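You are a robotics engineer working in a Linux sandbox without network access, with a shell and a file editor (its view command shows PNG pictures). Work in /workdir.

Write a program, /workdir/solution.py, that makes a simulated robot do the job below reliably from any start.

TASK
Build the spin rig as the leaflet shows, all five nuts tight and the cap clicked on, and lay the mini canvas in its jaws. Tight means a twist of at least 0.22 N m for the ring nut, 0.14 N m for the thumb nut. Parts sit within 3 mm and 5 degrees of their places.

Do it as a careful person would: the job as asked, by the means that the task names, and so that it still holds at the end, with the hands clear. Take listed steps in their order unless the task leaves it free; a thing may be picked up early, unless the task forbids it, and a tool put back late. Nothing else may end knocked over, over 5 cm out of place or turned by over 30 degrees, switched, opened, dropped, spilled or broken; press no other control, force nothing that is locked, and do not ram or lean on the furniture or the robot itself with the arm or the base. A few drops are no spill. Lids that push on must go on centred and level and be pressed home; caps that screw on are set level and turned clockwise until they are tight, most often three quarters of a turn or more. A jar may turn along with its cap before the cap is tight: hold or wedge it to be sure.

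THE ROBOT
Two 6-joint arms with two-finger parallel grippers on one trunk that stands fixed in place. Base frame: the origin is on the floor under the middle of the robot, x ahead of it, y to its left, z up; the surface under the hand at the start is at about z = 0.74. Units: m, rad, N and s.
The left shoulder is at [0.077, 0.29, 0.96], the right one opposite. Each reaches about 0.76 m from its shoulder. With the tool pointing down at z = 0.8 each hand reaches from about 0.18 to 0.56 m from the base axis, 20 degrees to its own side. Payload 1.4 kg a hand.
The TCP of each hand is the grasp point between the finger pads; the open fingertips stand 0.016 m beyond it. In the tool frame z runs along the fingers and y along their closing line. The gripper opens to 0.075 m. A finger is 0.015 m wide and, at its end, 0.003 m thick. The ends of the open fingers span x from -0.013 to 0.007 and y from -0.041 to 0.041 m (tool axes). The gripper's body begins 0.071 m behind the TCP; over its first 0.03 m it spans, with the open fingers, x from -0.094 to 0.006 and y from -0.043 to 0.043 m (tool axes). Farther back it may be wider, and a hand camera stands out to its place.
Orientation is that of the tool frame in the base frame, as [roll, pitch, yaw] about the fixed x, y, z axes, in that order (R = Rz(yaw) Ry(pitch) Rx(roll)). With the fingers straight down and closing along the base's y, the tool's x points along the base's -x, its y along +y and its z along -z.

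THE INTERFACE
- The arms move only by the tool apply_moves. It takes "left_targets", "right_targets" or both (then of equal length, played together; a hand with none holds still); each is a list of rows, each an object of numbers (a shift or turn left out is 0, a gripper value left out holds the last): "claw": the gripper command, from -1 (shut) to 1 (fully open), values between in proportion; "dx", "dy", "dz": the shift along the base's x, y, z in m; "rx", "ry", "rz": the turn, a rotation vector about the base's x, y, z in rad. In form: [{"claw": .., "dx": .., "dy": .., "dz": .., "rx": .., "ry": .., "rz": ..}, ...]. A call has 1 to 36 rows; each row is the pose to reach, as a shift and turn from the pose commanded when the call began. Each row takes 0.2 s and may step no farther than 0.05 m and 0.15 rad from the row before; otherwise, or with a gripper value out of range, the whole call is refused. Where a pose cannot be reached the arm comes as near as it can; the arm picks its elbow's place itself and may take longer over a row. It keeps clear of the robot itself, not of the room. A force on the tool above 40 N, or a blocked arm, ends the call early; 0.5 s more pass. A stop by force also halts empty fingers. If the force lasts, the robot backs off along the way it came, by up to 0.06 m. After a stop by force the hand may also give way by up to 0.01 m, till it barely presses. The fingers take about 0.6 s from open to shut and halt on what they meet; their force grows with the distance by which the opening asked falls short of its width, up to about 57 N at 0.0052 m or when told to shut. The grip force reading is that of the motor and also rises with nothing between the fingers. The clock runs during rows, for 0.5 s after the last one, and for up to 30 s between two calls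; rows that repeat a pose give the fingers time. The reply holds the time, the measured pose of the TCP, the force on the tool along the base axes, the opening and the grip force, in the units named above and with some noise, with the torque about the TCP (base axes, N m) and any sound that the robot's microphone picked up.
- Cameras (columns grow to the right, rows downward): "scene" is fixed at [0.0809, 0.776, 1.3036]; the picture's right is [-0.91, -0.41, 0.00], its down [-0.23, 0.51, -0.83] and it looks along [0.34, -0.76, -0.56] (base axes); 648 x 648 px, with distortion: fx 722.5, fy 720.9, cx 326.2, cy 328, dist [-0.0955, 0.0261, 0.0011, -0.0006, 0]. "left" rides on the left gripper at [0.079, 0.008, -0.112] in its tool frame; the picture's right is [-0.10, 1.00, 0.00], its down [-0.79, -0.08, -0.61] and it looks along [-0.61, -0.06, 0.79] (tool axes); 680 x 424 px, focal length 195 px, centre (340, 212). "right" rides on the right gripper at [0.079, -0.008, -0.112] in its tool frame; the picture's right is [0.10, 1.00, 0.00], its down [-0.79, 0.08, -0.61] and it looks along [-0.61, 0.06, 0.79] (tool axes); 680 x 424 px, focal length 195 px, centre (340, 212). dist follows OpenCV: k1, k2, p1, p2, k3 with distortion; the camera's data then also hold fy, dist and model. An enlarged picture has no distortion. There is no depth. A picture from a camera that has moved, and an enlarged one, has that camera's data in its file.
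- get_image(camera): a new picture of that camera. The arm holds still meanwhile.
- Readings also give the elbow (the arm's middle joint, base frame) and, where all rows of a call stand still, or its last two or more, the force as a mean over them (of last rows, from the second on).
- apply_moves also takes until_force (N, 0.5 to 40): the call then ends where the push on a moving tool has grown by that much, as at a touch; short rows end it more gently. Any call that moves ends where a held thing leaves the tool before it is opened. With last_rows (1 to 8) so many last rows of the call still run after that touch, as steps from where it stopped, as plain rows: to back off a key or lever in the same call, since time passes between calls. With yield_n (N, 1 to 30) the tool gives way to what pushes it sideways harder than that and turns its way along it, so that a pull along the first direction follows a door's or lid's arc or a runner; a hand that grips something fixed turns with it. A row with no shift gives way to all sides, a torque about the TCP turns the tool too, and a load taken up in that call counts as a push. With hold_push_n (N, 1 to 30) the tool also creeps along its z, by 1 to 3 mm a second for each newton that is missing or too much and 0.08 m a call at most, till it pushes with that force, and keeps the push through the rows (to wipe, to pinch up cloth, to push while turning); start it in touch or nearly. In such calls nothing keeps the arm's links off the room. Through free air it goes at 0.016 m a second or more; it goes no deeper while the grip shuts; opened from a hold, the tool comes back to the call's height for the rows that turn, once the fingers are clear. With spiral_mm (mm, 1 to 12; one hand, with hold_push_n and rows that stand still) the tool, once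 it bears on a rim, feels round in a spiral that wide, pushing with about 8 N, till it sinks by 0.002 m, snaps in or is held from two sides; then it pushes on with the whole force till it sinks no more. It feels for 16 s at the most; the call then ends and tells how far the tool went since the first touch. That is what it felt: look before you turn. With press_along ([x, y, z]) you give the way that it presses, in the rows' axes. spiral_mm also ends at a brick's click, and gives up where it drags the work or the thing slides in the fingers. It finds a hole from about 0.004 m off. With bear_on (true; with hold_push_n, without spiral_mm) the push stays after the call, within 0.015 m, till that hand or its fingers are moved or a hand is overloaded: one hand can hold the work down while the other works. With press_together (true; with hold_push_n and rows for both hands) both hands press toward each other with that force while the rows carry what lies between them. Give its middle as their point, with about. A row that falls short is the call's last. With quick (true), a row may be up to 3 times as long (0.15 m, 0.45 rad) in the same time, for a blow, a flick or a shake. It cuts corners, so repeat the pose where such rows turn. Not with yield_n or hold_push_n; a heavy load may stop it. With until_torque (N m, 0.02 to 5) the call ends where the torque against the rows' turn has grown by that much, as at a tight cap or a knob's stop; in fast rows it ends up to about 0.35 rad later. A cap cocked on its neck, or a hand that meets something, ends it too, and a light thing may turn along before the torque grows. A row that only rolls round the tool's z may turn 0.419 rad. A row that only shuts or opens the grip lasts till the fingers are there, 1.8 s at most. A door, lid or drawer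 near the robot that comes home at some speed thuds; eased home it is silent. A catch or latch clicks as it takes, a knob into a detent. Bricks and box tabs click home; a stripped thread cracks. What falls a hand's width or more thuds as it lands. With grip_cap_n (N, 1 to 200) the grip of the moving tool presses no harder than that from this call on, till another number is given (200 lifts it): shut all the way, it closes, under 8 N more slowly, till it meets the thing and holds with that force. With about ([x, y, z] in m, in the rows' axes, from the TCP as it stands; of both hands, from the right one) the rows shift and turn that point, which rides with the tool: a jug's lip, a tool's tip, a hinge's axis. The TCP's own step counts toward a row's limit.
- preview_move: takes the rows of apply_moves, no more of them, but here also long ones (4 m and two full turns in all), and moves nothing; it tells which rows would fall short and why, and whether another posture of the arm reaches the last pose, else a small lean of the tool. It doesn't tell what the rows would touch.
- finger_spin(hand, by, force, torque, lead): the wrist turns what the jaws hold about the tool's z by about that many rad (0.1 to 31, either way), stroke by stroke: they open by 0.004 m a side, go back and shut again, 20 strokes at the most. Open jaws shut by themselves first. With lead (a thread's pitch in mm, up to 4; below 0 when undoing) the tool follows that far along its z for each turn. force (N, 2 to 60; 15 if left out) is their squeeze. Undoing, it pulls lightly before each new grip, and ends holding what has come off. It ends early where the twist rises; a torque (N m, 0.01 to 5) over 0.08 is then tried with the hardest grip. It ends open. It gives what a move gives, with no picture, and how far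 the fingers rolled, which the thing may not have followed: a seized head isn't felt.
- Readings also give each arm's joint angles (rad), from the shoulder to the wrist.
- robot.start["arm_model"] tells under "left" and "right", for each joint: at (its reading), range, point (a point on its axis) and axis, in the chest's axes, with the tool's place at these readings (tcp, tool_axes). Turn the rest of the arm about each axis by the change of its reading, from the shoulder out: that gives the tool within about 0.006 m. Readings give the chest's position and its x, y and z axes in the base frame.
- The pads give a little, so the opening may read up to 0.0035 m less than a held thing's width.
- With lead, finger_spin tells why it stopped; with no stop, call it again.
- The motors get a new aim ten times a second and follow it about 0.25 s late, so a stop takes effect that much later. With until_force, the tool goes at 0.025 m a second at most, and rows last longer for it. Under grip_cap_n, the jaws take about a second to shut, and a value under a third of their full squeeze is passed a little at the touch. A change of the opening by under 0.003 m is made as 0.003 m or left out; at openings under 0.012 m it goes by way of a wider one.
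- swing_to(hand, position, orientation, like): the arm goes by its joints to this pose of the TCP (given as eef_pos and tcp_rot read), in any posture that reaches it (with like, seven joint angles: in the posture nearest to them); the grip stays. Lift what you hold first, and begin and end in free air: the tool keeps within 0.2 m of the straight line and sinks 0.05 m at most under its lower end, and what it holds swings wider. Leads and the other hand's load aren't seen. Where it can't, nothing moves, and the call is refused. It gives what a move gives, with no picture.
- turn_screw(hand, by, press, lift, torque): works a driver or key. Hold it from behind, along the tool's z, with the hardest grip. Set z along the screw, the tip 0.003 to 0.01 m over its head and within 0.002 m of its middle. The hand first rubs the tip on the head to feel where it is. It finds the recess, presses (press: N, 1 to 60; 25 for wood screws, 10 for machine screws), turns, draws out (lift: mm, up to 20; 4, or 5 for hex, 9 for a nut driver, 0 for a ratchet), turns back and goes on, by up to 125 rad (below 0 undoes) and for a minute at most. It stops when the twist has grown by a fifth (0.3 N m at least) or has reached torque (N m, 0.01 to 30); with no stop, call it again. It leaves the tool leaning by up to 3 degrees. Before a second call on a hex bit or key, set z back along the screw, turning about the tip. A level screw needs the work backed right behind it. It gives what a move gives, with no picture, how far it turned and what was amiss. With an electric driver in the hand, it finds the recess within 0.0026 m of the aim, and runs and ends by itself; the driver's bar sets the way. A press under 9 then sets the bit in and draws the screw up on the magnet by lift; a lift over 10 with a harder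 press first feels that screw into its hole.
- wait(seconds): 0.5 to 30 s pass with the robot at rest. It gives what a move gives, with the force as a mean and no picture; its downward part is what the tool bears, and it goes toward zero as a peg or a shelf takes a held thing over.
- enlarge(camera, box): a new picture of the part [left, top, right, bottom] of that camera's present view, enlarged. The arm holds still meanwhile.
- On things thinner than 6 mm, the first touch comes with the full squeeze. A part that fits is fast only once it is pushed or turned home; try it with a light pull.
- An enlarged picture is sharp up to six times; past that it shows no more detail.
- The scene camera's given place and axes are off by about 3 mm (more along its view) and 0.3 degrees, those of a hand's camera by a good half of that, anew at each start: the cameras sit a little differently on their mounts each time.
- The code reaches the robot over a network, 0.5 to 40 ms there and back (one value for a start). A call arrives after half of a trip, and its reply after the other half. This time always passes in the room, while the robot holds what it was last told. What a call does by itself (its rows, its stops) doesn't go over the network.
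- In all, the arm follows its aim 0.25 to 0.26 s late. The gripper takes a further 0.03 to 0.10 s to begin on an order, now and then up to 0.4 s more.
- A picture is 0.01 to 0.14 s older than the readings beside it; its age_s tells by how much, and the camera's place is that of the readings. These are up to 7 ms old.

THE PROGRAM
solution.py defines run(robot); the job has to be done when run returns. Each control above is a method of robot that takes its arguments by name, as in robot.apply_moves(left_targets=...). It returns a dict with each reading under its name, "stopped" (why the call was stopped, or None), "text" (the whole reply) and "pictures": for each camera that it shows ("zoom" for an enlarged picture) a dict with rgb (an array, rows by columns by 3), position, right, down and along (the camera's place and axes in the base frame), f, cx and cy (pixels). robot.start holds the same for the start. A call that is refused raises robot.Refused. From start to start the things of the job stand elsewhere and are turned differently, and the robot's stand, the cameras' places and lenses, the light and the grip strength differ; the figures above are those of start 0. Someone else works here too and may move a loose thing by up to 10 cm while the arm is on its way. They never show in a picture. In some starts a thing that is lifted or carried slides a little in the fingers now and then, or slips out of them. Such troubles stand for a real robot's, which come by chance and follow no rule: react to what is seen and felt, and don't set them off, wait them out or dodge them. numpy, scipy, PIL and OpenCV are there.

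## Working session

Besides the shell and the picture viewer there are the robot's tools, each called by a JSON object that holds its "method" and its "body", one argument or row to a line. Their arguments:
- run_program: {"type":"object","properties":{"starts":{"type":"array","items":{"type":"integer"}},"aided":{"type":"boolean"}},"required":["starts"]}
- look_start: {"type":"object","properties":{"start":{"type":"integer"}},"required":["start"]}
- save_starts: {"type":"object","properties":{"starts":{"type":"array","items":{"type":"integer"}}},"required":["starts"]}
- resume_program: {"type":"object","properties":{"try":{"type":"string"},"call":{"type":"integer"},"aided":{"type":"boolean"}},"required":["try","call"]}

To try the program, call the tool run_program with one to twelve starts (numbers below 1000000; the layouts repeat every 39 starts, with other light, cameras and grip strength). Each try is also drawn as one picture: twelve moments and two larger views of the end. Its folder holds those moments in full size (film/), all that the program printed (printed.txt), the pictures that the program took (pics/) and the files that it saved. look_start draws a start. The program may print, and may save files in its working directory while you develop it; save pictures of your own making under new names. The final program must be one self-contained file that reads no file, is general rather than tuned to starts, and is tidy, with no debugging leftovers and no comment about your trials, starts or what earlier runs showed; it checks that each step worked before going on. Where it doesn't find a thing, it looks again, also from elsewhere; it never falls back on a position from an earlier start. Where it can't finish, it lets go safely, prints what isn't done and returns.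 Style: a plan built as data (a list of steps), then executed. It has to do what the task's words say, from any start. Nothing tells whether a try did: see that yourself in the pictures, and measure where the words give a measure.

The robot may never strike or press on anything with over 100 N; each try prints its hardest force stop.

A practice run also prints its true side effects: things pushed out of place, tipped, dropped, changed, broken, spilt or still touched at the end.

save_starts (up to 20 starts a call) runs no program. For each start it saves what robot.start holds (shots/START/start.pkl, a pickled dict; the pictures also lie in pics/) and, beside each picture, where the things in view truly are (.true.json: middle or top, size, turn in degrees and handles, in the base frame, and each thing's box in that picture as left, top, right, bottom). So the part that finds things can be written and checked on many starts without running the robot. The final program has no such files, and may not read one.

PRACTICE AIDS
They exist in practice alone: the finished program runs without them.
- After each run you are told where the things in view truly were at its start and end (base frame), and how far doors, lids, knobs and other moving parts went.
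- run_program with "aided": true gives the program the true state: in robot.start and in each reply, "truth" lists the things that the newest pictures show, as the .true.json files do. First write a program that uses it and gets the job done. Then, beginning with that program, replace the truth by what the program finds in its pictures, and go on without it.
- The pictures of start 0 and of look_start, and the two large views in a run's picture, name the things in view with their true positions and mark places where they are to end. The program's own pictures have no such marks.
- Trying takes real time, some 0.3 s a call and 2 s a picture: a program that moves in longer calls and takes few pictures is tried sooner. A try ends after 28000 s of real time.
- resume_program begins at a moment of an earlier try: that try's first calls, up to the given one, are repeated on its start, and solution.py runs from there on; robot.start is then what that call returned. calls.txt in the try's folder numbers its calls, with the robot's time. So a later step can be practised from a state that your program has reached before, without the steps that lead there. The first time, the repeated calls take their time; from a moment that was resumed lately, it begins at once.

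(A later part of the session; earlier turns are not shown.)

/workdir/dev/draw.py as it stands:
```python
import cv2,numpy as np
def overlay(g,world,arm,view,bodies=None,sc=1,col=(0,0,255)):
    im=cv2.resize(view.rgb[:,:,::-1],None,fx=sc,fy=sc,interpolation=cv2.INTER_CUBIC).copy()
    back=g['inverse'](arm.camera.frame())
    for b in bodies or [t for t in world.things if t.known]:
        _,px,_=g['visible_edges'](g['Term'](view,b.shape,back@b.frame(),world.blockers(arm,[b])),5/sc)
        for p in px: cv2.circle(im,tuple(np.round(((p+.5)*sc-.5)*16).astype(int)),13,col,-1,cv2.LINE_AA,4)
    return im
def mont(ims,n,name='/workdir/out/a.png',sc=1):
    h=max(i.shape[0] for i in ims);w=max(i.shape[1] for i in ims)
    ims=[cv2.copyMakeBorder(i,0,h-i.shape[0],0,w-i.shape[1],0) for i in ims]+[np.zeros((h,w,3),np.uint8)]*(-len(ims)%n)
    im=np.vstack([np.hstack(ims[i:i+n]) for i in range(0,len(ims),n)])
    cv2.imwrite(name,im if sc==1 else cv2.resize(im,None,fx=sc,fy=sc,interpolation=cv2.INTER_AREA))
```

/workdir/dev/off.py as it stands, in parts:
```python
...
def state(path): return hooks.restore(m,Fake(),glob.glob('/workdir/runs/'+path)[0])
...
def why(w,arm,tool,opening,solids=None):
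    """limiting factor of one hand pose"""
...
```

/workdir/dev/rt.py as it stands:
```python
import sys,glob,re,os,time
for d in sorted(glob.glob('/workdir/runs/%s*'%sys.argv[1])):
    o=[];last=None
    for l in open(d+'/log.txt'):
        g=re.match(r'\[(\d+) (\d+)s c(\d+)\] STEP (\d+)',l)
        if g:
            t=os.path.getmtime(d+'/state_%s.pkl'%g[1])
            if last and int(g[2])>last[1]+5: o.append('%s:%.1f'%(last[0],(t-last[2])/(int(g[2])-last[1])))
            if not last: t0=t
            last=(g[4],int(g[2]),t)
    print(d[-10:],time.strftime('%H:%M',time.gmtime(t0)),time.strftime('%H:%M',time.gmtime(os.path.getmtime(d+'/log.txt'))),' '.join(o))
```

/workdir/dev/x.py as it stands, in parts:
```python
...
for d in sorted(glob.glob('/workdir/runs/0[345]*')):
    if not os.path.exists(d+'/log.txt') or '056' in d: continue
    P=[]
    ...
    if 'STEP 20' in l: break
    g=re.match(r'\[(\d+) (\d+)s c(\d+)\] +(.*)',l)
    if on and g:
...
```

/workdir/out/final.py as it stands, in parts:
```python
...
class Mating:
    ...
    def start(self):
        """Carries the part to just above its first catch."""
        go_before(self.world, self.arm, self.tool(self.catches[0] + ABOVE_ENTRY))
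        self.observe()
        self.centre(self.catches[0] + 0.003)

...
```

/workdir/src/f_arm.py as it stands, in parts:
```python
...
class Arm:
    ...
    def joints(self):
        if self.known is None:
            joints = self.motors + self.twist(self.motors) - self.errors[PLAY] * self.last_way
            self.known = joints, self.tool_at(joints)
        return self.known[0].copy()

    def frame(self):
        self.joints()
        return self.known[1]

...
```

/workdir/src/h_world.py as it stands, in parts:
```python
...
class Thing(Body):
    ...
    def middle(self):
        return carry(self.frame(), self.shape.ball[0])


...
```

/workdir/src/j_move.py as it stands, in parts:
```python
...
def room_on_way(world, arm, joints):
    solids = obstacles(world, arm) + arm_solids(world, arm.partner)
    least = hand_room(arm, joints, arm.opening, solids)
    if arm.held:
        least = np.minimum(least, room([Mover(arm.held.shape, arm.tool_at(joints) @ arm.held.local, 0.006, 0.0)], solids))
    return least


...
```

```bash
cd /workdir; ls runs/056_start2/pics | sed -n '300,306p'; cat dev/ov.py; cat dev/lib.py | head -30; python dev/ov.py 056_start2 526 532 537 541 547 569
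```

```text
382_zoom.png
384_zoom.json
384_zoom.png
386_zoom.json
386_zoom.png
388_zoom.json
388_zoom.png
import sys,glob,cv2; sys.path.insert(0,'/workdir/dev')
from draw import mont
d=glob.glob('/workdir/runs/%s*'%sys.argv[1])[0];fs=sorted(glob.glob(d+'/ov/*.jpg'))
sel=[d+'/ov/%04d.jpg'%int(x) for x in sys.argv[2:]] or fs[-4:]
ims=[cv2.imread(f) for f in sel];mont(ims,1 if ims[0].shape[1]>900 else 2,sc=1 if len(ims)<=4 else .75)
import glob,os,pickle,json,sys,time
def load(upto='z'):
    g={}
    for f in sorted(glob.glob('/workdir/src/*.py')):
        if os.path.basename(f)[0]<=upto: exec(compile(open(f).read(),f,'exec'),g)
    return g
def loadpic(path):
    import cv2
    c=json.load(open(path[:-4]+'.json'));c['rgb']=cv2.imread(path)[:,:,::-1].copy();return c
```

View /workdir/out/a.png

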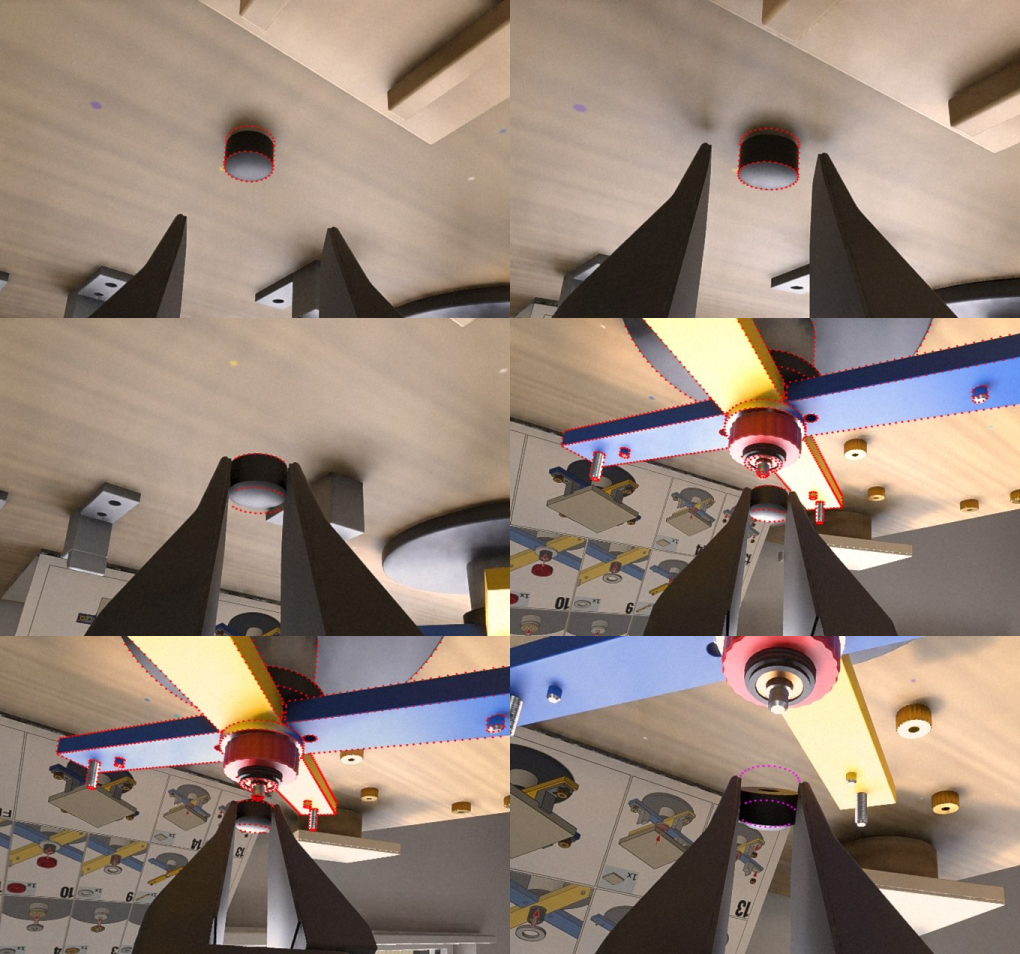

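```bash
cd /workdir && ls runs/056_start2/pics | grep -c true; cat > dev/crop.py <<'E'
"""crop.py scale half  run:call:x:y ... -> out/a.png (x,y as share of the picture)"""
import sys,glob,cv2,numpy as np; sys.path.insert(0,'/workdir/dev')
from draw import mont
sc,h=float(sys.argv[1]),int(sys.argv[2]);ims=[]
for a in sys.argv[3:]:
    r,c,x,y=a.split(':');im=cv2.imread(glob.glob('/workdir/runs/%s/pics/%03d_*.png'%(r,int(c)))[0]);X,Y=float(x)*im.shape[1],float(y)*im.shape[0]
    ims.append(cv2.resize(cv2.getRectSubPix(im,(2*h,2*h),(X,Y)),None,fx=sc,fy=sc,interpolation=cv2.INTER_CUBIC))
mont(ims,3,sc=1)
E
python dev/crop.py 2.5 70 056_start2:532:.507:.5 056_start2:537:.507:.5 056_start2:569:.507:.52 056_start1:504:.5:.5 056_start1:507:.5:.5 056_start1:532:.5:.5
```

```text
0Traceback (most recent call last):
  File "/workdir/dev/crop.py", line 6, in <module>
    r,c,x,y=a.split(':');im=cv2.imread(glob.glob('/workdir/runs/%s/pics/%03d_*.png'%(r,int(c)))[0]);X,Y=float(x)*im.shape[1],float(y)*im.shape[0]
                                       ~~~~~~~~~~~~~~~~~~~~~~~~~~~~~~~~~~~~~~~~~~~~~~~~~~~~~~~~^^^
IndexError: list index out of range
```

View /workdir/out/a.png

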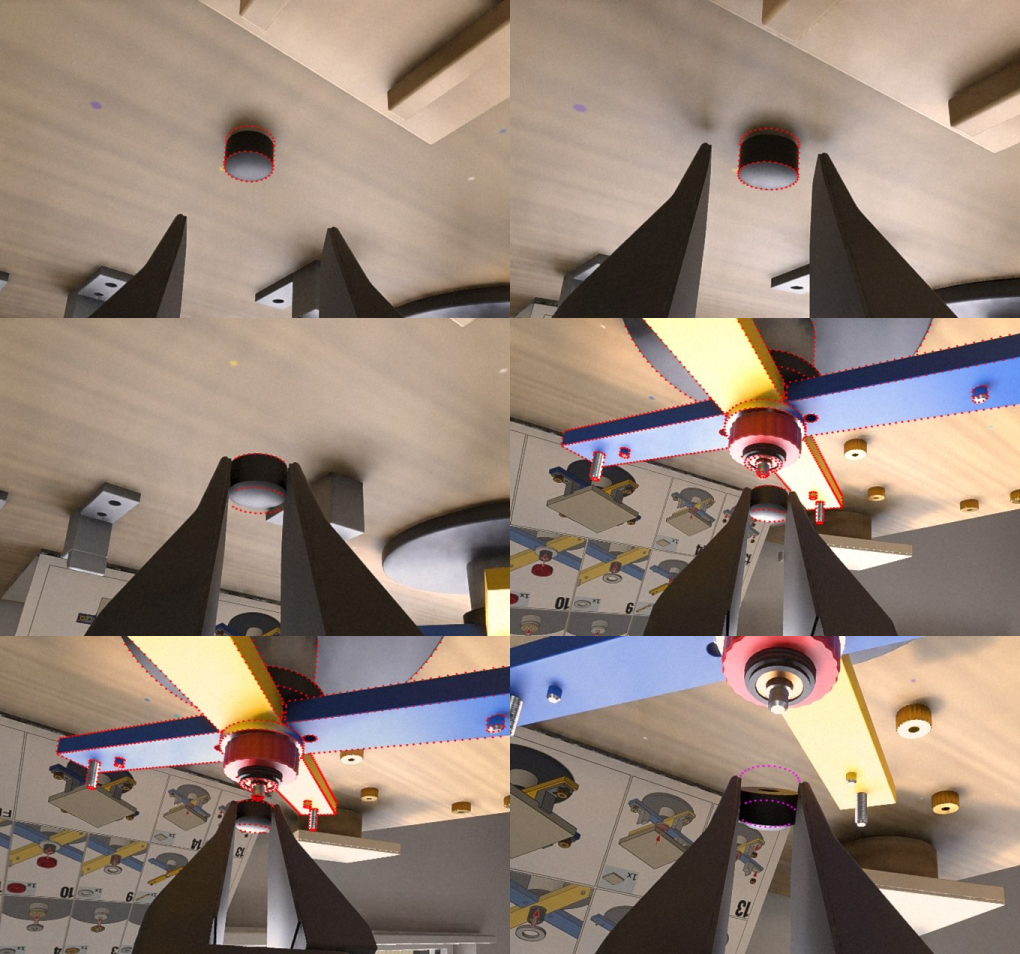

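```bash
cd /workdir && ls runs/056_start2/pics | grep png | tail -150 | tr '\n' ' ' | cut -c1-900; ls runs/056_start1/pics | grep png | tail -3;  ls runs/056_start2/pics | wc -l; sed -n '530,538p' runs/056_start2/calls.txt
```

```text
492_zoom.png 496_zoom.png 498_zoom.png 501_zoom.png 505_zoom.png 507_zoom.png 509_zoom.png 514_zoom.png 520_zoom.png 525_zoom.png 531_zoom.png 536_zoom.png 538_zoom.png 540_zoom.png 546_zoom.png 551_zoom.png 568_zoom.png 571_right.png 572_zoom.png 577_zoom.png 579_zoom.png 581_zoom.png 584_zoom.png 587_right.png 588_zoom.png 590_zoom.png 592_zoom.png 594_zoom.png 598_zoom.png 601_zoom.png 604_zoom.png 606_zoom.png 617_zoom.png 619_right.png 620_zoom.png 622_zoom.png 624_zoom.png 626_zoom.png 628_zoom.png 632_zoom.png 635_zoom.png 638_zoom.png 641_zoom.png 645_zoom.png 647_zoom.png 649_zoom.png 651_zoom.png 654_zoom.png 657_zoom.png 660_zoom.png 663_zoom.png 666_zoom.png 668_zoom.png 670_zoom.png 673_zoom.png 677_zoom.png 680_zoom.png 683_zoom.png 685_zoom.png 694_right.png 695_zoom.png 699_zoom.png 701_right.png 702_zoom.png 704_zoom.png 706_zoom.png 708_zoom.png 711_zoom.png 715_zoom.pn
983_zoom.png
990_zoom.png
997_zoom.png
690
530 826.0 s enlarge
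531 827.8 s apply_moves
532 827.8 s enlarge
533 828.9 s apply_moves
534 828.9 s enlarge
535 830.1 s apply_moves
536 832.5 s apply_moves
537 832.5 s enlarge
538 834.1 s apply_moves
```

```bash
cd /workdir && cat >> dev/lib.py <<'E'
def picfile(run,call):
    d=glob.glob('/workdir/runs/%s'%run)[0]
    cs=[int(l.split()[0]) for l in open(d+'/calls.txt') if l.split()[-1] in('enlarge','get_image')]
    fs=sorted((f for f in glob.glob(d+'/pics/*.png') if int(os.path.basename(f).split('_')[0])),key=lambda f:int(os.path.basename(f).split('_')[0]))
    return fs[len(fs)-len(cs)+cs.index(int(call))]
E
sed -i "s|glob.glob('/workdir/runs/%s/pics/%03d_\*.png'%(r,int(c)))\[0\]|__import__('lib').picfile(r,c)|" dev/crop.py
python dev/crop.py 2.5 70 056_start2:532:.507:.5 056_start2:537:.507:.5 056_start2:569:.507:.52 056_start1:504:.5:.5 056_start1:507:.5:.5 056_start1:532:.5:.5
```

```text
(no output)
```

View /workdir/out/a.png

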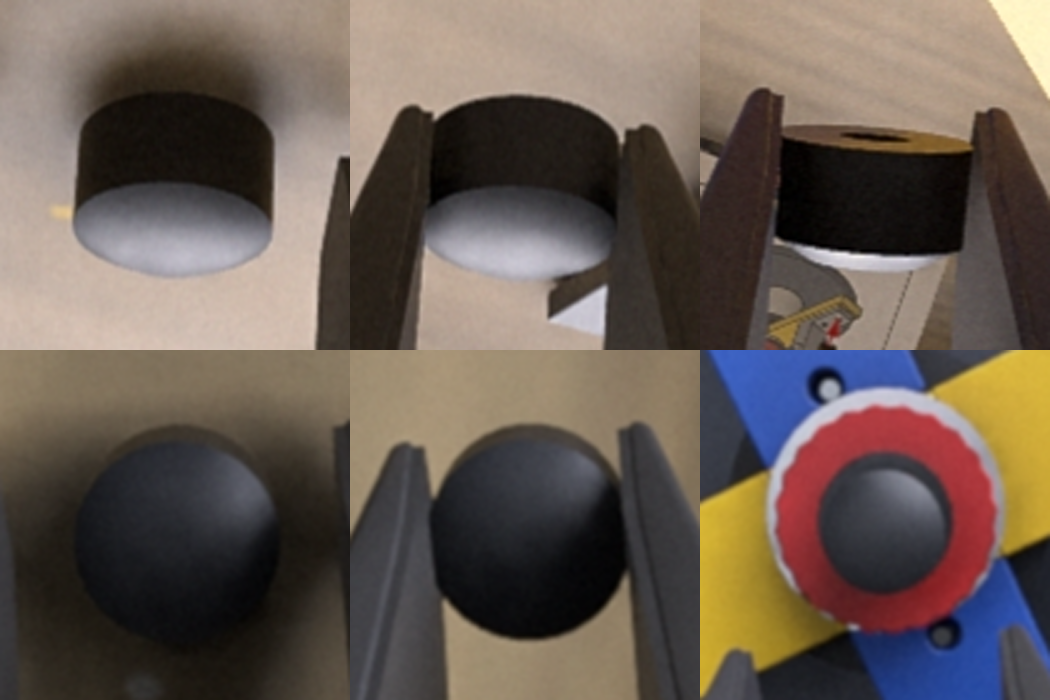

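```bash
cd /workdir && cat > dev/l.py <<'E'
"""l.py RUN from to [seecount]: compact log"""
import sys,glob,re
d=glob.glob('/workdir/runs/%s'%sys.argv[1])[0];a,b=int(sys.argv[2]),int(sys.argv[3]);k=int(sys.argv[4]) if len(sys.argv)>4 else 1;last=None;o=''
for l in open(d+'/log.txt'):
    g=re.match(r'\[(\d+) (\d+)s c(\d+)\] +(.*)',l)
    if not g or not a<=int(g[1])<=b: continue
    x=g[4]
    if x.startswith('see'): x=' '.join(x.split()[2:2+k])
    if x.startswith('bias'): x='b'+re.sub(r' gauge.*','',x[x.index('['):]).replace(' tilt ','t')
    if x.startswith('servo') and 'miss' in o[-90:] and last==g[1]: continue
    if x.startswith('REFIT'): x=re.sub(r'REFIT [a-z ]*','RF',x).replace('0.','.').replace(', ',',')
    x=re.sub(r'(\d\.\d\d)\d+',r'\1',x);x=re.sub(r' +',' ',x).replace('[ ','[').replace(' ]',']');x=re.sub(r'-?0\.(?=[ \]])','0',x)[:230]
    o+=('\n%s '%g[1] if g[1]!=last else ' ')+x;last=g[1]
print(o)
E
python dev/l.py 056_start4 478 525; python dev/l.py 056_start6 596 630;  python dev/l.py 056_start8 528 600
```

```text
480 twist [0.0, 0.0, 0.12, 0.13, 0.19, 0.22, 0.22, 0.3, 0.3, 0.38, 0.42]
481 ! apply_moves {} right hand out of reach, approached as far as the arm can: row 1 (row 1: the arm can't take that pose from this posture; short by 0.0 m and 0.07 rad)
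487 bar:0.96/459:1.2 TIGHT 3.50 0.12 STEP 13 click on (cap) direct 0.96 0.0 approach cap right cost 0.97 1
490 board:0.67/316:0.9
491 cap:0.79/90:2.6
495 cap:0.81/102:0.7 servo [-0.7 0.6 -0.7] tilt 0.2
497 cap:0.80/113:0.5 servo [-0.5 -0.6 -0.2] tilt 0.1
498 shut 16.8 of 18.0
500 cap:0.64/58:0.2 RF[.96] [4.8 3. -4.7 2.4 -3.9 .] in hand [-4. 0.2 5.5 -0.2 -4.6 0] place cost 0.22
503 bar:0.97/277:1.0
504 cap:1.00/39:1.0 miss [-2.3 2.4 18.8 -0.1 0.2 0] b[-2.2 2.4 36.8]t0
506 cap:1.00/37:0.7 miss [0.9 1.4 9. 0.2 -0.1 0.1] b[1. 1.4 27.]t0
508 cap:0.97/37:0.5 miss [0.2 0.8 7.9 0.2 0 0.1] b[0.3 0.8 25.9]t0
510 felt [-1.6 3.4 2. 0.2 0.1 0]
511 sank 1.4 [-0.6 1.4 0.4 0.2 0.1 0.2]
512 cap:1.00/28:0.2 miss [-1.1 1.8 0.1 0.1 0.4 0.3] b[-1. 1.7 18.1]t0
513 sank -0.5 [-0.7 1.4 -0.6 0.3 0.1 0.1]
514 cap:1.00/24:0.1 miss [-0.6 1.6 0 0.2 0.2 0.1] b[-0.5 1.6 18.]t0
515 pressed 6 [-0.5 1.5 -0.5 0.2 0.2 0.2] [-3.1 -1.6 8.] 
516 pressed 12 [-0.6 1.1 -1.5 0.2 0.2 0.1] [-1.2 -1.9 14.5] 
517 pressed 18 [-4.1 -1.7 -7.9 -0.5 1. 0.1] [-1.4 -0.1 18.4] 
518 ! apply_moves {} stops so far: 1, the hardest at 50 N | stopped in row 5 (right hand): the force on the tool passed its limit at 50 N (the readings are from after the stop); the commanded pose is now the measured one pressed 24 [-7.5 -3.8 -12.6 -1.1 1.8 0.1] [1.1 0.5 2.7] 
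520 TROUBLE EXC Trouble('the cap did not click') @ click_on:37
522 cap:0.11/54:0.1 RF[.7,.48,1.0] [. -.1 1.7 18.3 -29.4 .5] place cost 0.39
524 bar:0.93/177:1.3
525 cap:1.00/37:1.6 miss [1.4 -1.4 22.5 -0.3 -0.1 0] b[1.5 -1.4 40.5]t0

596 bar:0.93/452:1.2 TIGHT 3.49 0.09 STEP 13 click on (cap) direct 1.08 0.0 approach cap right cost 1.08 3
599 board:0.75/363:0.2
600 cap:0.84/91:2.3
604 cap:0.83/103:1.1 servo [1.1 0.7 0.9] tilt 0.3
606 cap:0.77/114:0.6 servo [1.2 0.2 0.3] tilt 0.4
607 shut 16.9 of 18.0
609 cap:0.40/60:1.5 RF[.73,.67,.75,.49,.76,.51,.76,.46,.78] [1.8 3.1 -2.3 -6.5 3.2 .1] in hand [-1.1 0 2.6 0.5 7.5 -0.2] place cost 0.21
612 bar:0.96/297:1.8
613 cap:0.70/40:1.1 RF[.71,.78,.82,.27,.81,.61,.84,.57,.88] [1.1 2. 4.5 55.6 -31.8 -.7] miss [-0.5 5.3 23.9 55.6 -32.3 -0.3] TROUBLE EXC Trouble('the cap has turned in the fingers') @ click_on:32 start:141 obs2:59 observe:58
615 cap:0.71/51:0.1 RF[.78,.74,.72,.73,.75,.8,.62,.62,.25] [-.3 -.4 .1 -1.9 .9 -.2] place cost 0.40
618 board:0.92/279:1.1
619 cap:0.76/34:0.1 miss [-0.3 0.2 23.3 0.3 0 0] b[-0.2 0.2 41.3]t0
621 cap:0.72/32:0.1 RF[.74,.76,.78,.81,.75,.9,.69,.59,.78] [-2.1 2. 2.5 33. 32.4 .6] miss [-2.7 1.3 14.4 33.1 32.6 0.6] TROUBLE EXC Trouble('the cap has turned in the fingers') @ click_on:32 start:142 centre:62 servo:63 obs2:59 observe:58
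622 set down [335. -90 740] 0.59 0
624 bar:0.94/198:3.0
625 cap:0.63/57:0.2 RF[.64,.83,.71,.6,.7,.56,.74,.54,.71] [-.1 -.1 -2.8 -9.2 15.7 .1]
630 cap:0.84/91:2.7 direct 0.98 0.0 approach cap right cost 0.98 3 TROUBLE EXC NoRoom('no free way for the right arm') @ click_on:31 fetch:161 carry_out:117 pick:170 approach:119 go_before:110 travel:124 route:108 direct 0.98 0.0 approach cap right cost 0.98 3 TROUBLE EXC NoRoom('no free way for the right arm') @ click_on:31 fetch:161 carry_out:117 pick:170 approach:119 go_before:110 travel:124 route:108 direct 0.98 0.0 approach cap right cost 0.98 3 TROUBLE EXC NoRoom('no free way for the right arm') @ click_on:31 fetch:161 carry_out:117 pick:170 approach:119 go_before:110 travel:124 route:108 direct 0.98 0.0 approach cap right cost 0.98 3 TROUBLE EXC NoRoom('no free way for the right arm') @ click_on:31 fetch:161 carry_out:117 pick:170 approach:119 go_before:110 travel:124 route:108 FAILED click on (cap) STEP 14 stand back TROUBLE EXC NoRoom('no free way for the right arm') @ stand_back:56 park:196 travel:124 route:108 TROUBLE EXC NoRoom('no free way for the right arm') @ stand_back:56 park:196 travel:124 route:108 TROUBLE EXC NoRoom('no free way for the right arm') @ stand_back:56 park:196 travel:124 route:108 TROUBLE EXC NoRoom('no free way for the right arm') @ stand_back:56 park:196 travel:124 route:108 TROUBLE EXC NoRoom('no free way for the right arm') @ stand_back:56 park:196 travel:124 route:108 TROUBLE EXC NoRoom('no free way for the right arm') @ stand_back:56 park:196 travel:124 route:108 FAILED stand back COST {'enlarge': array([178. , 123.1, 0]), 'swing_to': array([8. , 18.9, 6.1]), 'apply_moves': array([381. , 4014.6, 990.6]), 'get_image': array([63. , 41.1, 0])} END

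528 cap:0.79/42:0.4 miss [0.5 5.1 7.4 0.7 -0.3 0.4] b[0.6 5. 25.4]t0
529 swept [-0.6 -0.4 5.8 -0.2 -0.1 -0.1]
530 sank 1.4 [1.5 0.5 6.6 0.2 -0.5 -0.2]
531 cap:0.77/44:0.5 miss [2.4 0.3 7.3 0.2 -0.9 -0.4] b[2.5 0.2 25.3]t0
532 swept [1.2 1. 8. 0.2 -0.3 0]
533 sank 1.4 [2.6 2.6 8. 0.8 -0.7 0]
534 cap:0.78/41:0.2 miss [2. 2.5 7.3 0.5 -0.5 0] b[2.2 2.4 25.3]t0
535 swept [-0.7 0.5 7.1 0.1 0.1 0.2]
536 sank 1.4 [0.6 2.5 7.6 0.7 -0.3 0.2]
537 cap:0.83/41:0.0 miss [-1.2 4.3 7.3 0.2 0.3 0.5] b[-1. 4.2 25.3]t0
538 swept [-2.4 2.4 7.2 0.3 -0.2 0.4]
540 cap:0.86/44:0.3 miss [0.6 -2.6 10 -0.8 0.3 -0.1] b[0.9 -2.5 28.]t0
542 cap:0.84/44:0.5 miss [-0.2 -1.6 11. -0.9 0.7 -0.1] b[0.1 -1.6 29.]t0
544 cap:0.77/44:0.4 miss [0.1 -1.2 11.3 -0.4 0.3 -0.1] b[0.4 -1.2 29.3]t0
546 cap:0.82/44:0.3 miss [0.2 -1.1 10.9 -0.6 0.4 0] b[0.5 -1.1 28.9]t0
547 sank 1.4 [0.5 1.1 8.1 0.2 -0.1 0.1]
548 cap:0.67/42:0.3 RF[.62,.83,.81,.67,.74,.63,.43,.69,.6] [-1.4 -1.3 7.7 -9.7 1. -.1] miss [-0.1 -1. 15.8 -9.6 9.8 -0.1] b[1.1 -0.1 33.6]t0
549 swept [-1.1 -1.6 13. -0.1 0.6 0.1]
550 sank 1.4 [0.9 4.3 14.9 1.1 -0.7 0.3]
551 cap:0.44/34:0.5 RF[.67,.67,.95] [.6 .5 -7.9 -2.1 1.1 .1] miss [1.7 4.4 5.6 -1.4 0.4 0.4] b[1.9 4.4 23.6]t0
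552 swept [-1.5 0.5 3.9 -0.4 0.3 0.1]
553 sank 1.4 [0.1 1.8 6.1 0.3 -0.3 0.1]
554 cap:0.95/44:0.4 miss [-0.3 2.1 6.1 0.2 -0.2 0.2] b[-0.1 2. 24.1]t0
555 swept [-0.8 0.3 5.5 -0.3 0.1 0.1]
556 sank 1.4 [1.2 1.7 6.1 0.6 -0.6 0]
557 cap:0.91/44:0.0 miss [1.2 1.6 6.1 0.5 -0.7 0.1] b[1.4 1.5 24.1]t0
558 swept [-0.7 -0.4 4.3 -0.3 0.3 -0.1]
559 sank 1.4 [1.4 2.5 6.6 0.5 -0.4 0]
560 cap:0.84/44:0.0 miss [2. 1.7 6.1 0.4 -0.5 -0.1] b[2.1 1.6 24.1]t0
561 swept [-3.5 -3.7 -0.3 -1.4 0.9 -0.1]
563 cap:0.95/41:0.2 miss [-2.8 -3.1 1.2 -1.1 0.8 0] b[-2.6 -3. 19.2]t0
565 cap:0.95/41:0.1 miss [-2.9 -3.2 1.2 -1. 0.6 0] b[-2.6 -3.2 19.2]t0
567 cap:0.95/41:0.0 miss [-3. -3.4 1.2 -1. 0.6 0] b[-2.7 -3.4 19.2]t0
569 cap:0.95/41:0.1 miss [-3. -3.4 1.2 -1. 0.6 0] b[-2.7 -3.4 19.2]t0
570 sank 1.4 [-3. -3.1 1.4 -1. 0.6 0]
571 cap:0.98/41:0.1 miss [-3.1 -3.4 1.2 -1. 0.5 0] b[-2.8 -3.3 19.2]t0
572 sank -0.5 [-2.9 -3.4 1.1 -1. 0.5 0.1]
573 cap:0.95/41:0.0 miss [-3. -3.3 1.2 -1. 0.5 0.1] b[-2.7 -3.2 19.2]t0
574 pressed 6 [-4.2 -4.1 -0.7 -1.2 0.9 0.3] [-3.2 -2.9 9.8] 
575 ! apply_moves {} heard: snap pressed 12 [-8. -3.8 -5.2 -1.7 1.6 0.7] [-2.5 -3. 15.6] snap
579 cap:0.70/44:1.2 RF[.84,1.0] [-.4 -.4 -2. -3.7 4.7 .] TROUBLE EXC Trouble('the cap does not lie on its seat') @ click_on:38 leave:153 check_seat:21 direct 0.84 0.0 approach cap left cost 0.84 0
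582 bar:0.88/253:1.1
583 cap:0.96/56:5.4
587 cap:0.94/70:3.4 servo [0.5 -2.6 3.8] tilt 2.1
589 cap:0.97/67:1.7 servo [0.2 0 -0.2] tilt 0.3
591 cap:0.96/75:0.8 servo [0.3 -0.2 0.2] tilt 0.2
592 shut 16.9 of 18.0
594 cap:0.87/47:0.1 in hand [0 0.1 -1.5 0.7 0.3 0] place cost 0.31
597 bar:0.38/261:1.6
598 cap:0.78/37:0.5 RIG? 0 0.21
599 cap:0.78/37:0.5 RIG? 1 0.12
600 scan 94 121.07
```

```bash
cd /workdir && sed -i "s|    o+=('\\\\n%s '%g\[1\] if g\[1\]!=last else ' ')+x;last=g\[1\]|    if g[1]==last and x in o[-600:]: continue\n    o+=('\\\\n%s '%g[1] if g[1]!=last else ' ')+x;last=g[1]|" dev/l.py && cat > dev/x.py <<'E'
from off import *
w,i=state('056_start3/state_544.pkl')
for t in w.things:
    if not t.fitted: print(t.kind.name,t.known,t.middle()*1000,'%.2f'%t.frame()[2,2])
w,i=state('056_start6/state_630.pkl');a=w.arms[1]
print(a.frame()[:3,3]*1000,a.joints(),room_on_way(w,a,a.joints()[None])*1000,why(w,a,a.frame(),a.opening),a.held,a.grasp,a.opening,w.arms[0].frame()[:3,3]*1000,w.arms[0].grasp)
E
python dev/x.py; python dev/l.py 056_start1 44 72;  python dev/l.py 056_start7 132 175
```

```text
canvas True [380.8 508.6 794.8] 1.00
jaw True [491.  177.4 759.8] 1.00
jaw True [381.6 -67.8 760.1] 1.00
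jaw True [536.2 -90.3 759.9] 1.00
jaw True [536.8 -23.7 759.8] 1.00
thumb nut True [257.4 477.8 745.5] 1.00
thumb nut True [ 228.9 -117.4  745.5] 1.00
thumb nut True [269.  382.  745.5] 1.00
thumb nut True [475.4 255.6 745.4] 1.00
cap True [ 317.9 -242.4  745.5] 1.00
leaflet stand True [655.8 151.1 870. ] 1.00
washer board True [ 297.4 -158.7  746. ] 1.00
drying block True [380.5 508.9 770. ] 1.00
[ 306.9 -104.3  802.8] [ 0.7  0.2  2.5 -0.   0.1  0.1] [-9.] cam-robot None None 0.0289 [239.7 470.3 979.8] None

46 board:0.80/183:0.8
47 washer:0.97/120:0.1 miss [0.4 0 76.6 -0.2 -0.2 0] b[0.4 -1. -0.4]t1
49 washer:0.95/117:0.1 miss [-1.4 0.8 65.4 -0.1 0.1 0.1] b[0.6 -0.3 0.4]t0
51 washer:0.94/117:0.1 miss [-1.3 0.7 65.3 -0.1 0.1 0.1] b[-0.3 -0.3 0.3]t0
53 washer:0.96/117:0.0 miss [-1.3 0.8 65.3 -0.1 0.1 0.1]
55 washer:0.92/117:0.1 b[-0.4 -0.2 0.3]t0
56 sank 57.4 [0 0 57.9 -0.2 -0.1 0.1]
57 washer:0.80/115:0.0 miss [0.3 -0.1 58.1 -0.1 0 0.1] b[0.3 -0.1 0.1]t1
58 sank 51.4 [0.3 0 51.1 0 -0.1 0]
59 washer:0.73/107:0.0 RF[.55,.57,.61,.46,.68,.4,.64,.42,.64] [3.8 -2.2 -3.8 -2.9 -36.1 -.] miss [3.9 -2.2 47.3 -20.9 -36.2 0] TROUBLE EXC Trouble('the bearing washer has turned in the fingers') @ slip_on:17 sink:123 pass_below:107 obs2:59 observe:58
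61 washer:0.36/138:0.6 RF[.98] [-3.5 2. 3.3 2.6 35.6 .] place cost 0.34
64 board:0.78/182:0.8
65 washer:0.97/119:0.2 miss [-0.4 0 76.6 0 0.1 0] b[0.6 -1. -0.4]t0
67 washer:0.95/117:0.2 miss [0.4 -0.1 65.5 0 0.1 0] b[0.4 -0.1 -0.5]t0
68 sank 57.4 [0.4 0.2 57.9 -0.1 0 0.1]
69 washer:0.77/115:0.2 miss [0.3 0.1 58. -0.1 0 0.1] b[0.2 0 0]t0
70 sank 51.4 [0.5 0 51.9 -0.1 0.1 0.1]
71 washer:0.82/108:0.1 miss [0.5 0 51.9 -0.2 -0.1 0.1] b[0.5 0 -0.1]t0
72 sank 1.0 [0.4 -0.1 37.3 -0.2 -0.1 0.1]

132 sank 1.5 [0.1 0.5 41.9 -0.1 -0.1 0]
133 washer:0.85/109:0.0 miss [0 0.7 42.1 0 -0.2 0] b[1. -0.3 -2.9]t1
134 swept [-1.8 -0.8 41.7 -0.2 0.1 -0.2]
135 sank 1.5 [0.8 0 42.6 0.4 0 0]
136 washer:0.82/108:0.0 miss [0 0.8 42.5 0.4 0 0.1] b[1. -0.2 -2.5]t1
137 swept [-0.8 -0.2 39.2 -0.4 0 -0.3]
139 washer:0.82/108:0.1 miss [0.3 -0.4 41.3 -0.2 -0.1 0] b[0.3 -0.4 -0.7]t1
141 washer:0.83/107:0.1 miss [0.3 -0.3 41.5 -0.3 -0.1 0] b[0.3 -0.3 -1.5]t1
143 washer:0.82/107:0.1 miss [0.2 -0.4 41.5 -0.3 -0.2 0] b[0.2 -0.4 -1.5]t1
145 washer:0.81/109:0.1 miss [0.3 0.6 44. 0 0.1 -0.2] b[1.3 -0.4 -2.]t0
146 sank 1.5 [0.2 0.6 42. 0.1 0 -0.1]
147 washer:0.80/107:0.1 miss [-0.1 0.7 41.8 0 -0.2 -0.1] b[0.9 -0.3 -3.2]t1
148 swept [-1.1 0.2 38.4 -0.3 0.3 -0.1]
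149 sank 1.5 [0.9 0 33. -0.1 0 0]
150 sank 1.5 [0.3 0.5 19.5 0.2 0 0]
151 sank 1.5 [0.3 0.1 5.7 0.3 -0.3 -0.1]
152 washer:0.94/88:0.5 miss [0.8 -0.8 5. -0.6 -1.3 -0.1] b[0.8 0.2 -3.]t1
155 washer:0.71/101:1.7 RF[.81,.78,.75,.73,.63,.37,.36,.24,.36,.32,.31] [-.8 -. 3.5 .3 -.3 -.] TROUBLE EXC Trouble('the bearing washer does not lie on its seat') @ slip_on:18 leave:153 check_seat:21 direct 0.70 0.0 approach bearing washer right cost 0.71 0
157 bar:0.89/263:2.0
158 washer:0.95/146:4.2
162 washer:0.95/153:3.4 servo [1.9 -0.8 -1.4] tilt 0.5
164 washer:0.94/183:1.4 servo [0.8 -0.8 -1.6] tilt 0.5
165 shut 31.0 of 32.0
167 washer:0.97/152:0.9 in hand [-0.8 0.1 1.9 0.2 -0.1 0] place cost 0.31
169 base:0.89/146:1.9
170 washer:0.97/115:0.4 miss [3.4 0 64.2 0 -0.7 -0.3] b[1.4 1. -1.8]t1
172 washer:0.94/111:0.1 miss [-0.7 -0.9 54.7 -0.1 -0.3 0.3] b[1.3 1.1 -2.3]t0
173 sank 46.4 [0.1 -1.5 54.1 0 -0.4 0]
174 washer:0.90/111:0.1 miss [-0.5 -1. 54.3 0.1 -0.4 0.1] b[1.5 1. -2.7]t0
175 swept [0 1. 54.8 0.2 -0.2 0.1]
```

```bash
cd /workdir && python dev/l.py 056_start6 30 50 | cut -c1-150 | tail -12; python dev/l.py 056_start6 98 106;  python dev/l.py 056_start6 128 140; python dev/l.py 056_start6 216 222; python dev/l.py 056_start6 250 262; python dev/l.py 056_start7 366 400
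```

```text
31 base:0.84/338:2.1 servo [-0.6 -2.2 0.6] tilt 0.5
33 base:0.86/363:1.7 servo [-1.1 -2.1 0.5] tilt 0.4
35 base:0.83/362:1.1 servo [1.3 -1.1 0.9] tilt 0.1
37 base:0.85/361:0.4 servo [-0.3 0 -1.] tilt 0.1
38 shut 35.4 of 36.0
39 slid [12.9 11.8 0 -1.7 1.9 1.4] [-7.7 -4.2 0.4]
40 slid [13.6 11.6 0.1 -1.8 1.8 1.8] [-7.9 -5.8 -0.6]
43 base:0.90/309:2.1 base at [295.6 164.9 740] STEP 2 slip on (bearing washer) direct 0.98 0.0 approach bearing washer left cost 0.98 0
45 board:0.71/211:7.0
46 washer:0.96/168:2.0
50 washer:0.97/190:1.9 servo [1.6 -3.2 1.8] tilt 1.2

98 shut 30.1 of 32.0
100 cage:0.92/131:0.4 in hand [0.6 -0.1 1.1 -0.6 1.7 -0.2] place cost 0.33
101 ! apply_moves {} stopped in row 5 (left hand): the held thing left the tool; the commanded pose is now the measured one
105 cage:0.00/0:0.0 RF[.0,.0,.0,.0,.0,.0,.0,.0,.0,.0,.0,.0] [. . . . -. -.] TROUBLE EXC Dropped('the ball cage is not on the rig') @ slip_on:18 leave:153 check_seat:24

129 hub:0.84/104:1.5
131 board:0.83/171:2.1
132 direct 1.16 0.0 approach ball cage right cost 1.17 4
135 board:0.93/209:1.6
136 cage:1.00/141:5.9
140 cage:1.00/162:2.1 servo [-0.5 0.9 -0.3] tilt 0.5

218 bush:0.99/151:0.9 servo [1.5 -1.1 0.5] tilt 0.4
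220 bush:0.99/166:0.4 servo [-0.6 -0.3 0] tilt 0.2
221 shut 12.8 of 14.0
222 ! apply_moves {} stopped in row 6 (left hand): the held thing left the tool; the commanded pose is now the measured one TROUBLE EXC Dropped('the bush slipped out of the fingers') @ slip_on:14 fetch:161 carry_out:117 pick:179 draw_away:167 checked:116

251 board:0.83/175:1.0
252 direct 0.65 0.0 approach bush left cost 0.66 0
255 board:0.67/227:1.7
256 bush:0.99/134:0.5
260 bush:1.00/151:0.3 servo [-0.5 0.1 0.4] tilt 0.5
262 bush:0.98/167:0.2 servo [0 0.2 0.3] tilt 0.2

366 bar:0.92/234:0.2 miss [0.6 0.9 28. 0.2 0 0] b[0.5 -0.3 0.3]t0
367 sank 21.4 [0.5 1. 24.7 0.2 0 0.1]
368 bar:0.92/232:0.1 miss [0.4 1.1 24.4 0.2 0.1 0] b[0.3 -0.1 -0.2]t0
369 swept [0.1 1.7 21.3 0.1 0 0.2]
370 sank 21.4 [-0.5 1. 20.6 0.1 0.1 0.1]
371 bar:0.97/227:0.0 miss [-0.4 0.6 20.6 0.3 0.5 -0.1] b[1.3 0.4 -0.1]t0
372 sank 7.0 [-0.6 0.4 6.4 0.3 0.4 -0.1]
373 bar:1.00/166:0.6 miss [-0.9 0.8 6.3 0.1 0.2 0.1] b[0.5 0.6 -0.4]t0
374 sank 0.4 [-0.9 0.5 4.7 0 0 0.1]
375 bar:0.98/163:0.4 miss [-1. 0.8 4.9 0.1 0.2 0.1] b[0.4 0.7 0.2]t1
376 wagged [-0.5 1. 5.2 0.2 0.1 0.6]
377 sank 0.4 [-0.6 0.9 4.6 0.2 0.1 0.4]
378 bar:1.00/166:0.3 miss [-1.1 1. 4.4 0.6 0.7 -1.7] b[-0.6 0.9 -0.2]t1
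379 wagged [-0.4 1.9 4. 0.2 0 -0.2]
380 sank 0.4 [-0.2 1.4 4.2 0.1 0 0.1]
381 bar:0.98/166:0.1 miss [-0.1 1.3 4.8 -0.1 0.2 0.5] b[-0.6 0.4 0.1]t2
382 wagged [0.2 2.1 5. 0.1 0 0.6]
383 sank 0.4 [-0.5 0.8 5.2 0.1 -0.1 0.1]
384 bar:1.00/168:0.0 miss [-1.2 1. 4.8 0.2 0 -2.3] b[-0.7 0.1 0.2]t2
385 wagged [-1. 1.1 4.9 0.3 0.3 -0.6]
387 bar:1.00/166:0.0 miss [-0.2 1.4 8.5 -0.1 0 -0.7] b[-1.6 0.4 -0.1]t2
389 bar:0.99/164:0.0 miss [-0.3 1.5 7.6 0.1 0.1 0.1] b[-1.5 0.6 0]t1
391 bar:0.98/167:0.0 miss [-0.5 1.4 9.4 0.2 0.3 0] b[-1.5 0.5 -0.1]t1
393 bar:0.98/167:0.0 miss [-0.3 1.2 9.4 0.2 0.2 0.1] b[-1.3 0.3 -0.1]t1
394 sank 0.4 [-0.3 0.9 5.1 0.1 0.2 0]
395 bar:1.00/164:0.1 miss [-0.2 1.1 4.9 0.1 0.2 -0.1] b[-1.1 0.3 0.4]t1
396 wagged [-0.8 1.9 4.5 0.1 0.2 0.6]
397 sank 0.4 [-1.5 1. 3.9 0.1 0.1 0.1]
398 bar:1.00/167:0.0 miss [-1.1 0.7 4.5 0.3 0.2 -2.5] b[-0.1 0.9 0]t1
399 wagged [0 0.9 5.1 0.3 0.1 -0.4]
400 sank 0.4 [-0.2 0.8 4.7 0.2 0.1 -0.2]
```

```bash
cd /workdir && cat > dev/st.py <<'E'
"""sweeps/wags/refits per step"""
import sys,glob,re
for d in sorted(glob.glob('/workdir/runs/%s*'%sys.argv[1]),key=lambda d:int(re.search(r'start(\d+)',d).group(1))):
    o=''
    for l in open(d+'/log.txt'):
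        x=l.split(']',1)[1].split() if ']' in l else []
        if x: o+={'STEP':' %s:'%x[min(1,len(x)-1)],'swept':'s','wagged':'w','REFIT':'R','RIG?':'?','TROUBLE':'T','NEAR':'N','turn':'t','set':'d','dabbed':'b'}.get(x[0],'')
    print(d.split('start')[1],re.sub(r'(.)\1{3,}',lambda g:'%s%d'%(g[1],len(g[0])),re.sub(r' \d+:(?= |$)','',o))[:330])
E
python dev/st.py 056; python dev/l.py 056_start7 400 460 | cut -c1-110 | grep -v -e sank -e wagged | tail -12; grep -h -e TIGHT runs/056*/log.txt | awk '{printf "%.2f/%.1f ",$5,$6}'; python - <<'E'
import glob,re
for f in sorted(glob.glob('/workdir/runs/056*/log.txt')):
    s=[];o=[]
    for l in open(f):
        g=re.search(r'stroke (-?\d+) of (\d+) Tz (\S+) (\S+) h (\S+)',l)
        if g: s.append((int(g[1]),float(g[5])))
        if 'twist' in l: tw=l.count(',')-1
        if 'TIGHT' in l: o.append('%d(%d;h%.1f-%.1f/%d;+%d)'%(sum(a for a,_ in s),len(s),s[0][1],s[-1][1],s[-1][0],tw));s=[]
    print(*o)
E
```

```text
1  2:RTR 3:s 4:s 5:s 6:?ss 7:ss 10:s 11:s 12:s 13:ss 14:s 17:s 18:R 20:R 21:st 22:tR
2  3:s 5:s 6:s 7:NRNTss 9:s 10:sw 12:s 13:R4sRsRTRs13TdRTR4sRs14TdRNTT
3  3:s 4:s 5:s 6:ss 7:s 8:RRRd 10:s 12:Rs 13:T6
4  2:s 3:s 5:s 7:s 9:s 10:s 11:s 12:t 13:RTRRs4RsRs4RRsTdRNT4
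5  2:sss 3:s 4:s 5:ss 7:s 9:RRR 10:Rw 12:RRRt 13:RsRsssRTRTdR6sss 15:s 17:RRsRssRssRs9??RsR 18:RRR 19:Rt?? 20:tRT?24Tt 21:Rs15Ts4?s11?s??s11TdRRRs4RsRsRs9TRsssRs?s5R?ssRsssRsTdRRs14RRsTRsssRs?s10RsT 22:dRR
6  2:s 3:RTs 4:s 5:TsR 7:s4 10:sw 11:s 12:st 13:RRTRRTdRT4 14:T6
7  2:s 3:s 4:s5RTs4 7:sss 9:s 10:sw15Tw11 12:R 13:Rss 14:sR 15:s 18:Rt 19:t 20:Rt 21:Rt 22:R
8  3:s 4:s 5:s 7:s4 9:sw 10:s 11:s 12:st 13:RRs4RsRs4RT?6Rs15TdRT4
435 bar:1.00/164:0.1 miss [-0.4 1.5 4.6 0.3 -0.1 0] b[0.1 0.5 -0.8]t2
438 bar:0.97/183:0.0 place cost 0.15
440 board:0.91/268:0.8
441 bar:0.99/251:0.1 miss [-0.3 1.9 47.2 0.4 -0.4 -3.5] b[0.2 0.5 -0.1]t1
443 bar:0.99/235:0.0 miss [-0.7 2. 34.9 0.2 0.2 -0.3] b[-0.1 0.5 -0.4]t0
445 bar:0.99/238:0.1 miss [0.2 0.9 36. 0.1 0.2 0.2] b[-0.3 0.4 -0.3]t0
447 bar:0.96/233:0.0 miss [0.1 0.7 28.9 -0.1 0.1 0.1] b[-0.5 0.3 -0.4]t1
449 bar:0.96/226:0.0 miss [-0.2 1.2 20 0.4 0.5 0.3] b[0.2 -0.2 -0.4]t1
451 bar:1.00/163:0.0 miss [0.2 0.7 7.6 0.2 0.8 0.3] b[-0.3 0.4 -0.8]t1
453 bar:1.00/163:0.1 miss [0 1.3 4.3 0.3 0.5 0.2] b[-0.6 0 -0.1]t1
456 bar:0.99/165:0.1 miss [-0.8 0.9 4.4 0.4 0 -1.4] b[-0.5 -0.3 -1.]t2
459 bar:0.99/165:0.1 miss [-0.8 0.8 4.3 0.1 0.2 -0.9] b[-0.5 -0.2 -1.]t2
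3.50/-0.2 6.42/-0.0 6.50/0.1 6.36/0.8 6.41/-0.5 3.37/-0.0 3.33/0.1 3.50/0.1 3.50/0.3 6.33/0.5 6.36/-0.5 0.38/1.1 3.50/0.1 3.50/0.1 6.41/-0.0 6.36/-0.4 6.39/0.7 6.41/-1.0 3.50/-0.0 1084(6;h4.1--0.5/38;+6) 2160(14;h6.4-0.4/18;+9) 2158(12;h6.7-0.8/16;+17) 2169(17;h6.5-1.0/21;+10) 2152(11;h6.0-0.2/60;+8)
1080(9;h4.6-0.0/6;+8)
1077(10;h4.6--0.1/4;+6)
1071(6;h4.7-0.4/26;+9)
1083(6;h4.2--0.0/37;+7) 2154(19;h6.2-0.8/9;+10) 2143(17;h6.0--0.5/4;+8) 1574(12;h5.9-1.5/5;+10)
1055(6;h4.3-0.3/9;+17)
1078(6;h4.7-0.4/32;+7) 2161(14;h6.3--0.2/25;+9) 2151(14;h6.4-0.6/28;+11) 2151(14;h6.7-1.4/18;+9) 2166(14;h6.6-0.7/26;+15)
1055(6;h4.5-0.0/8;+19)
```

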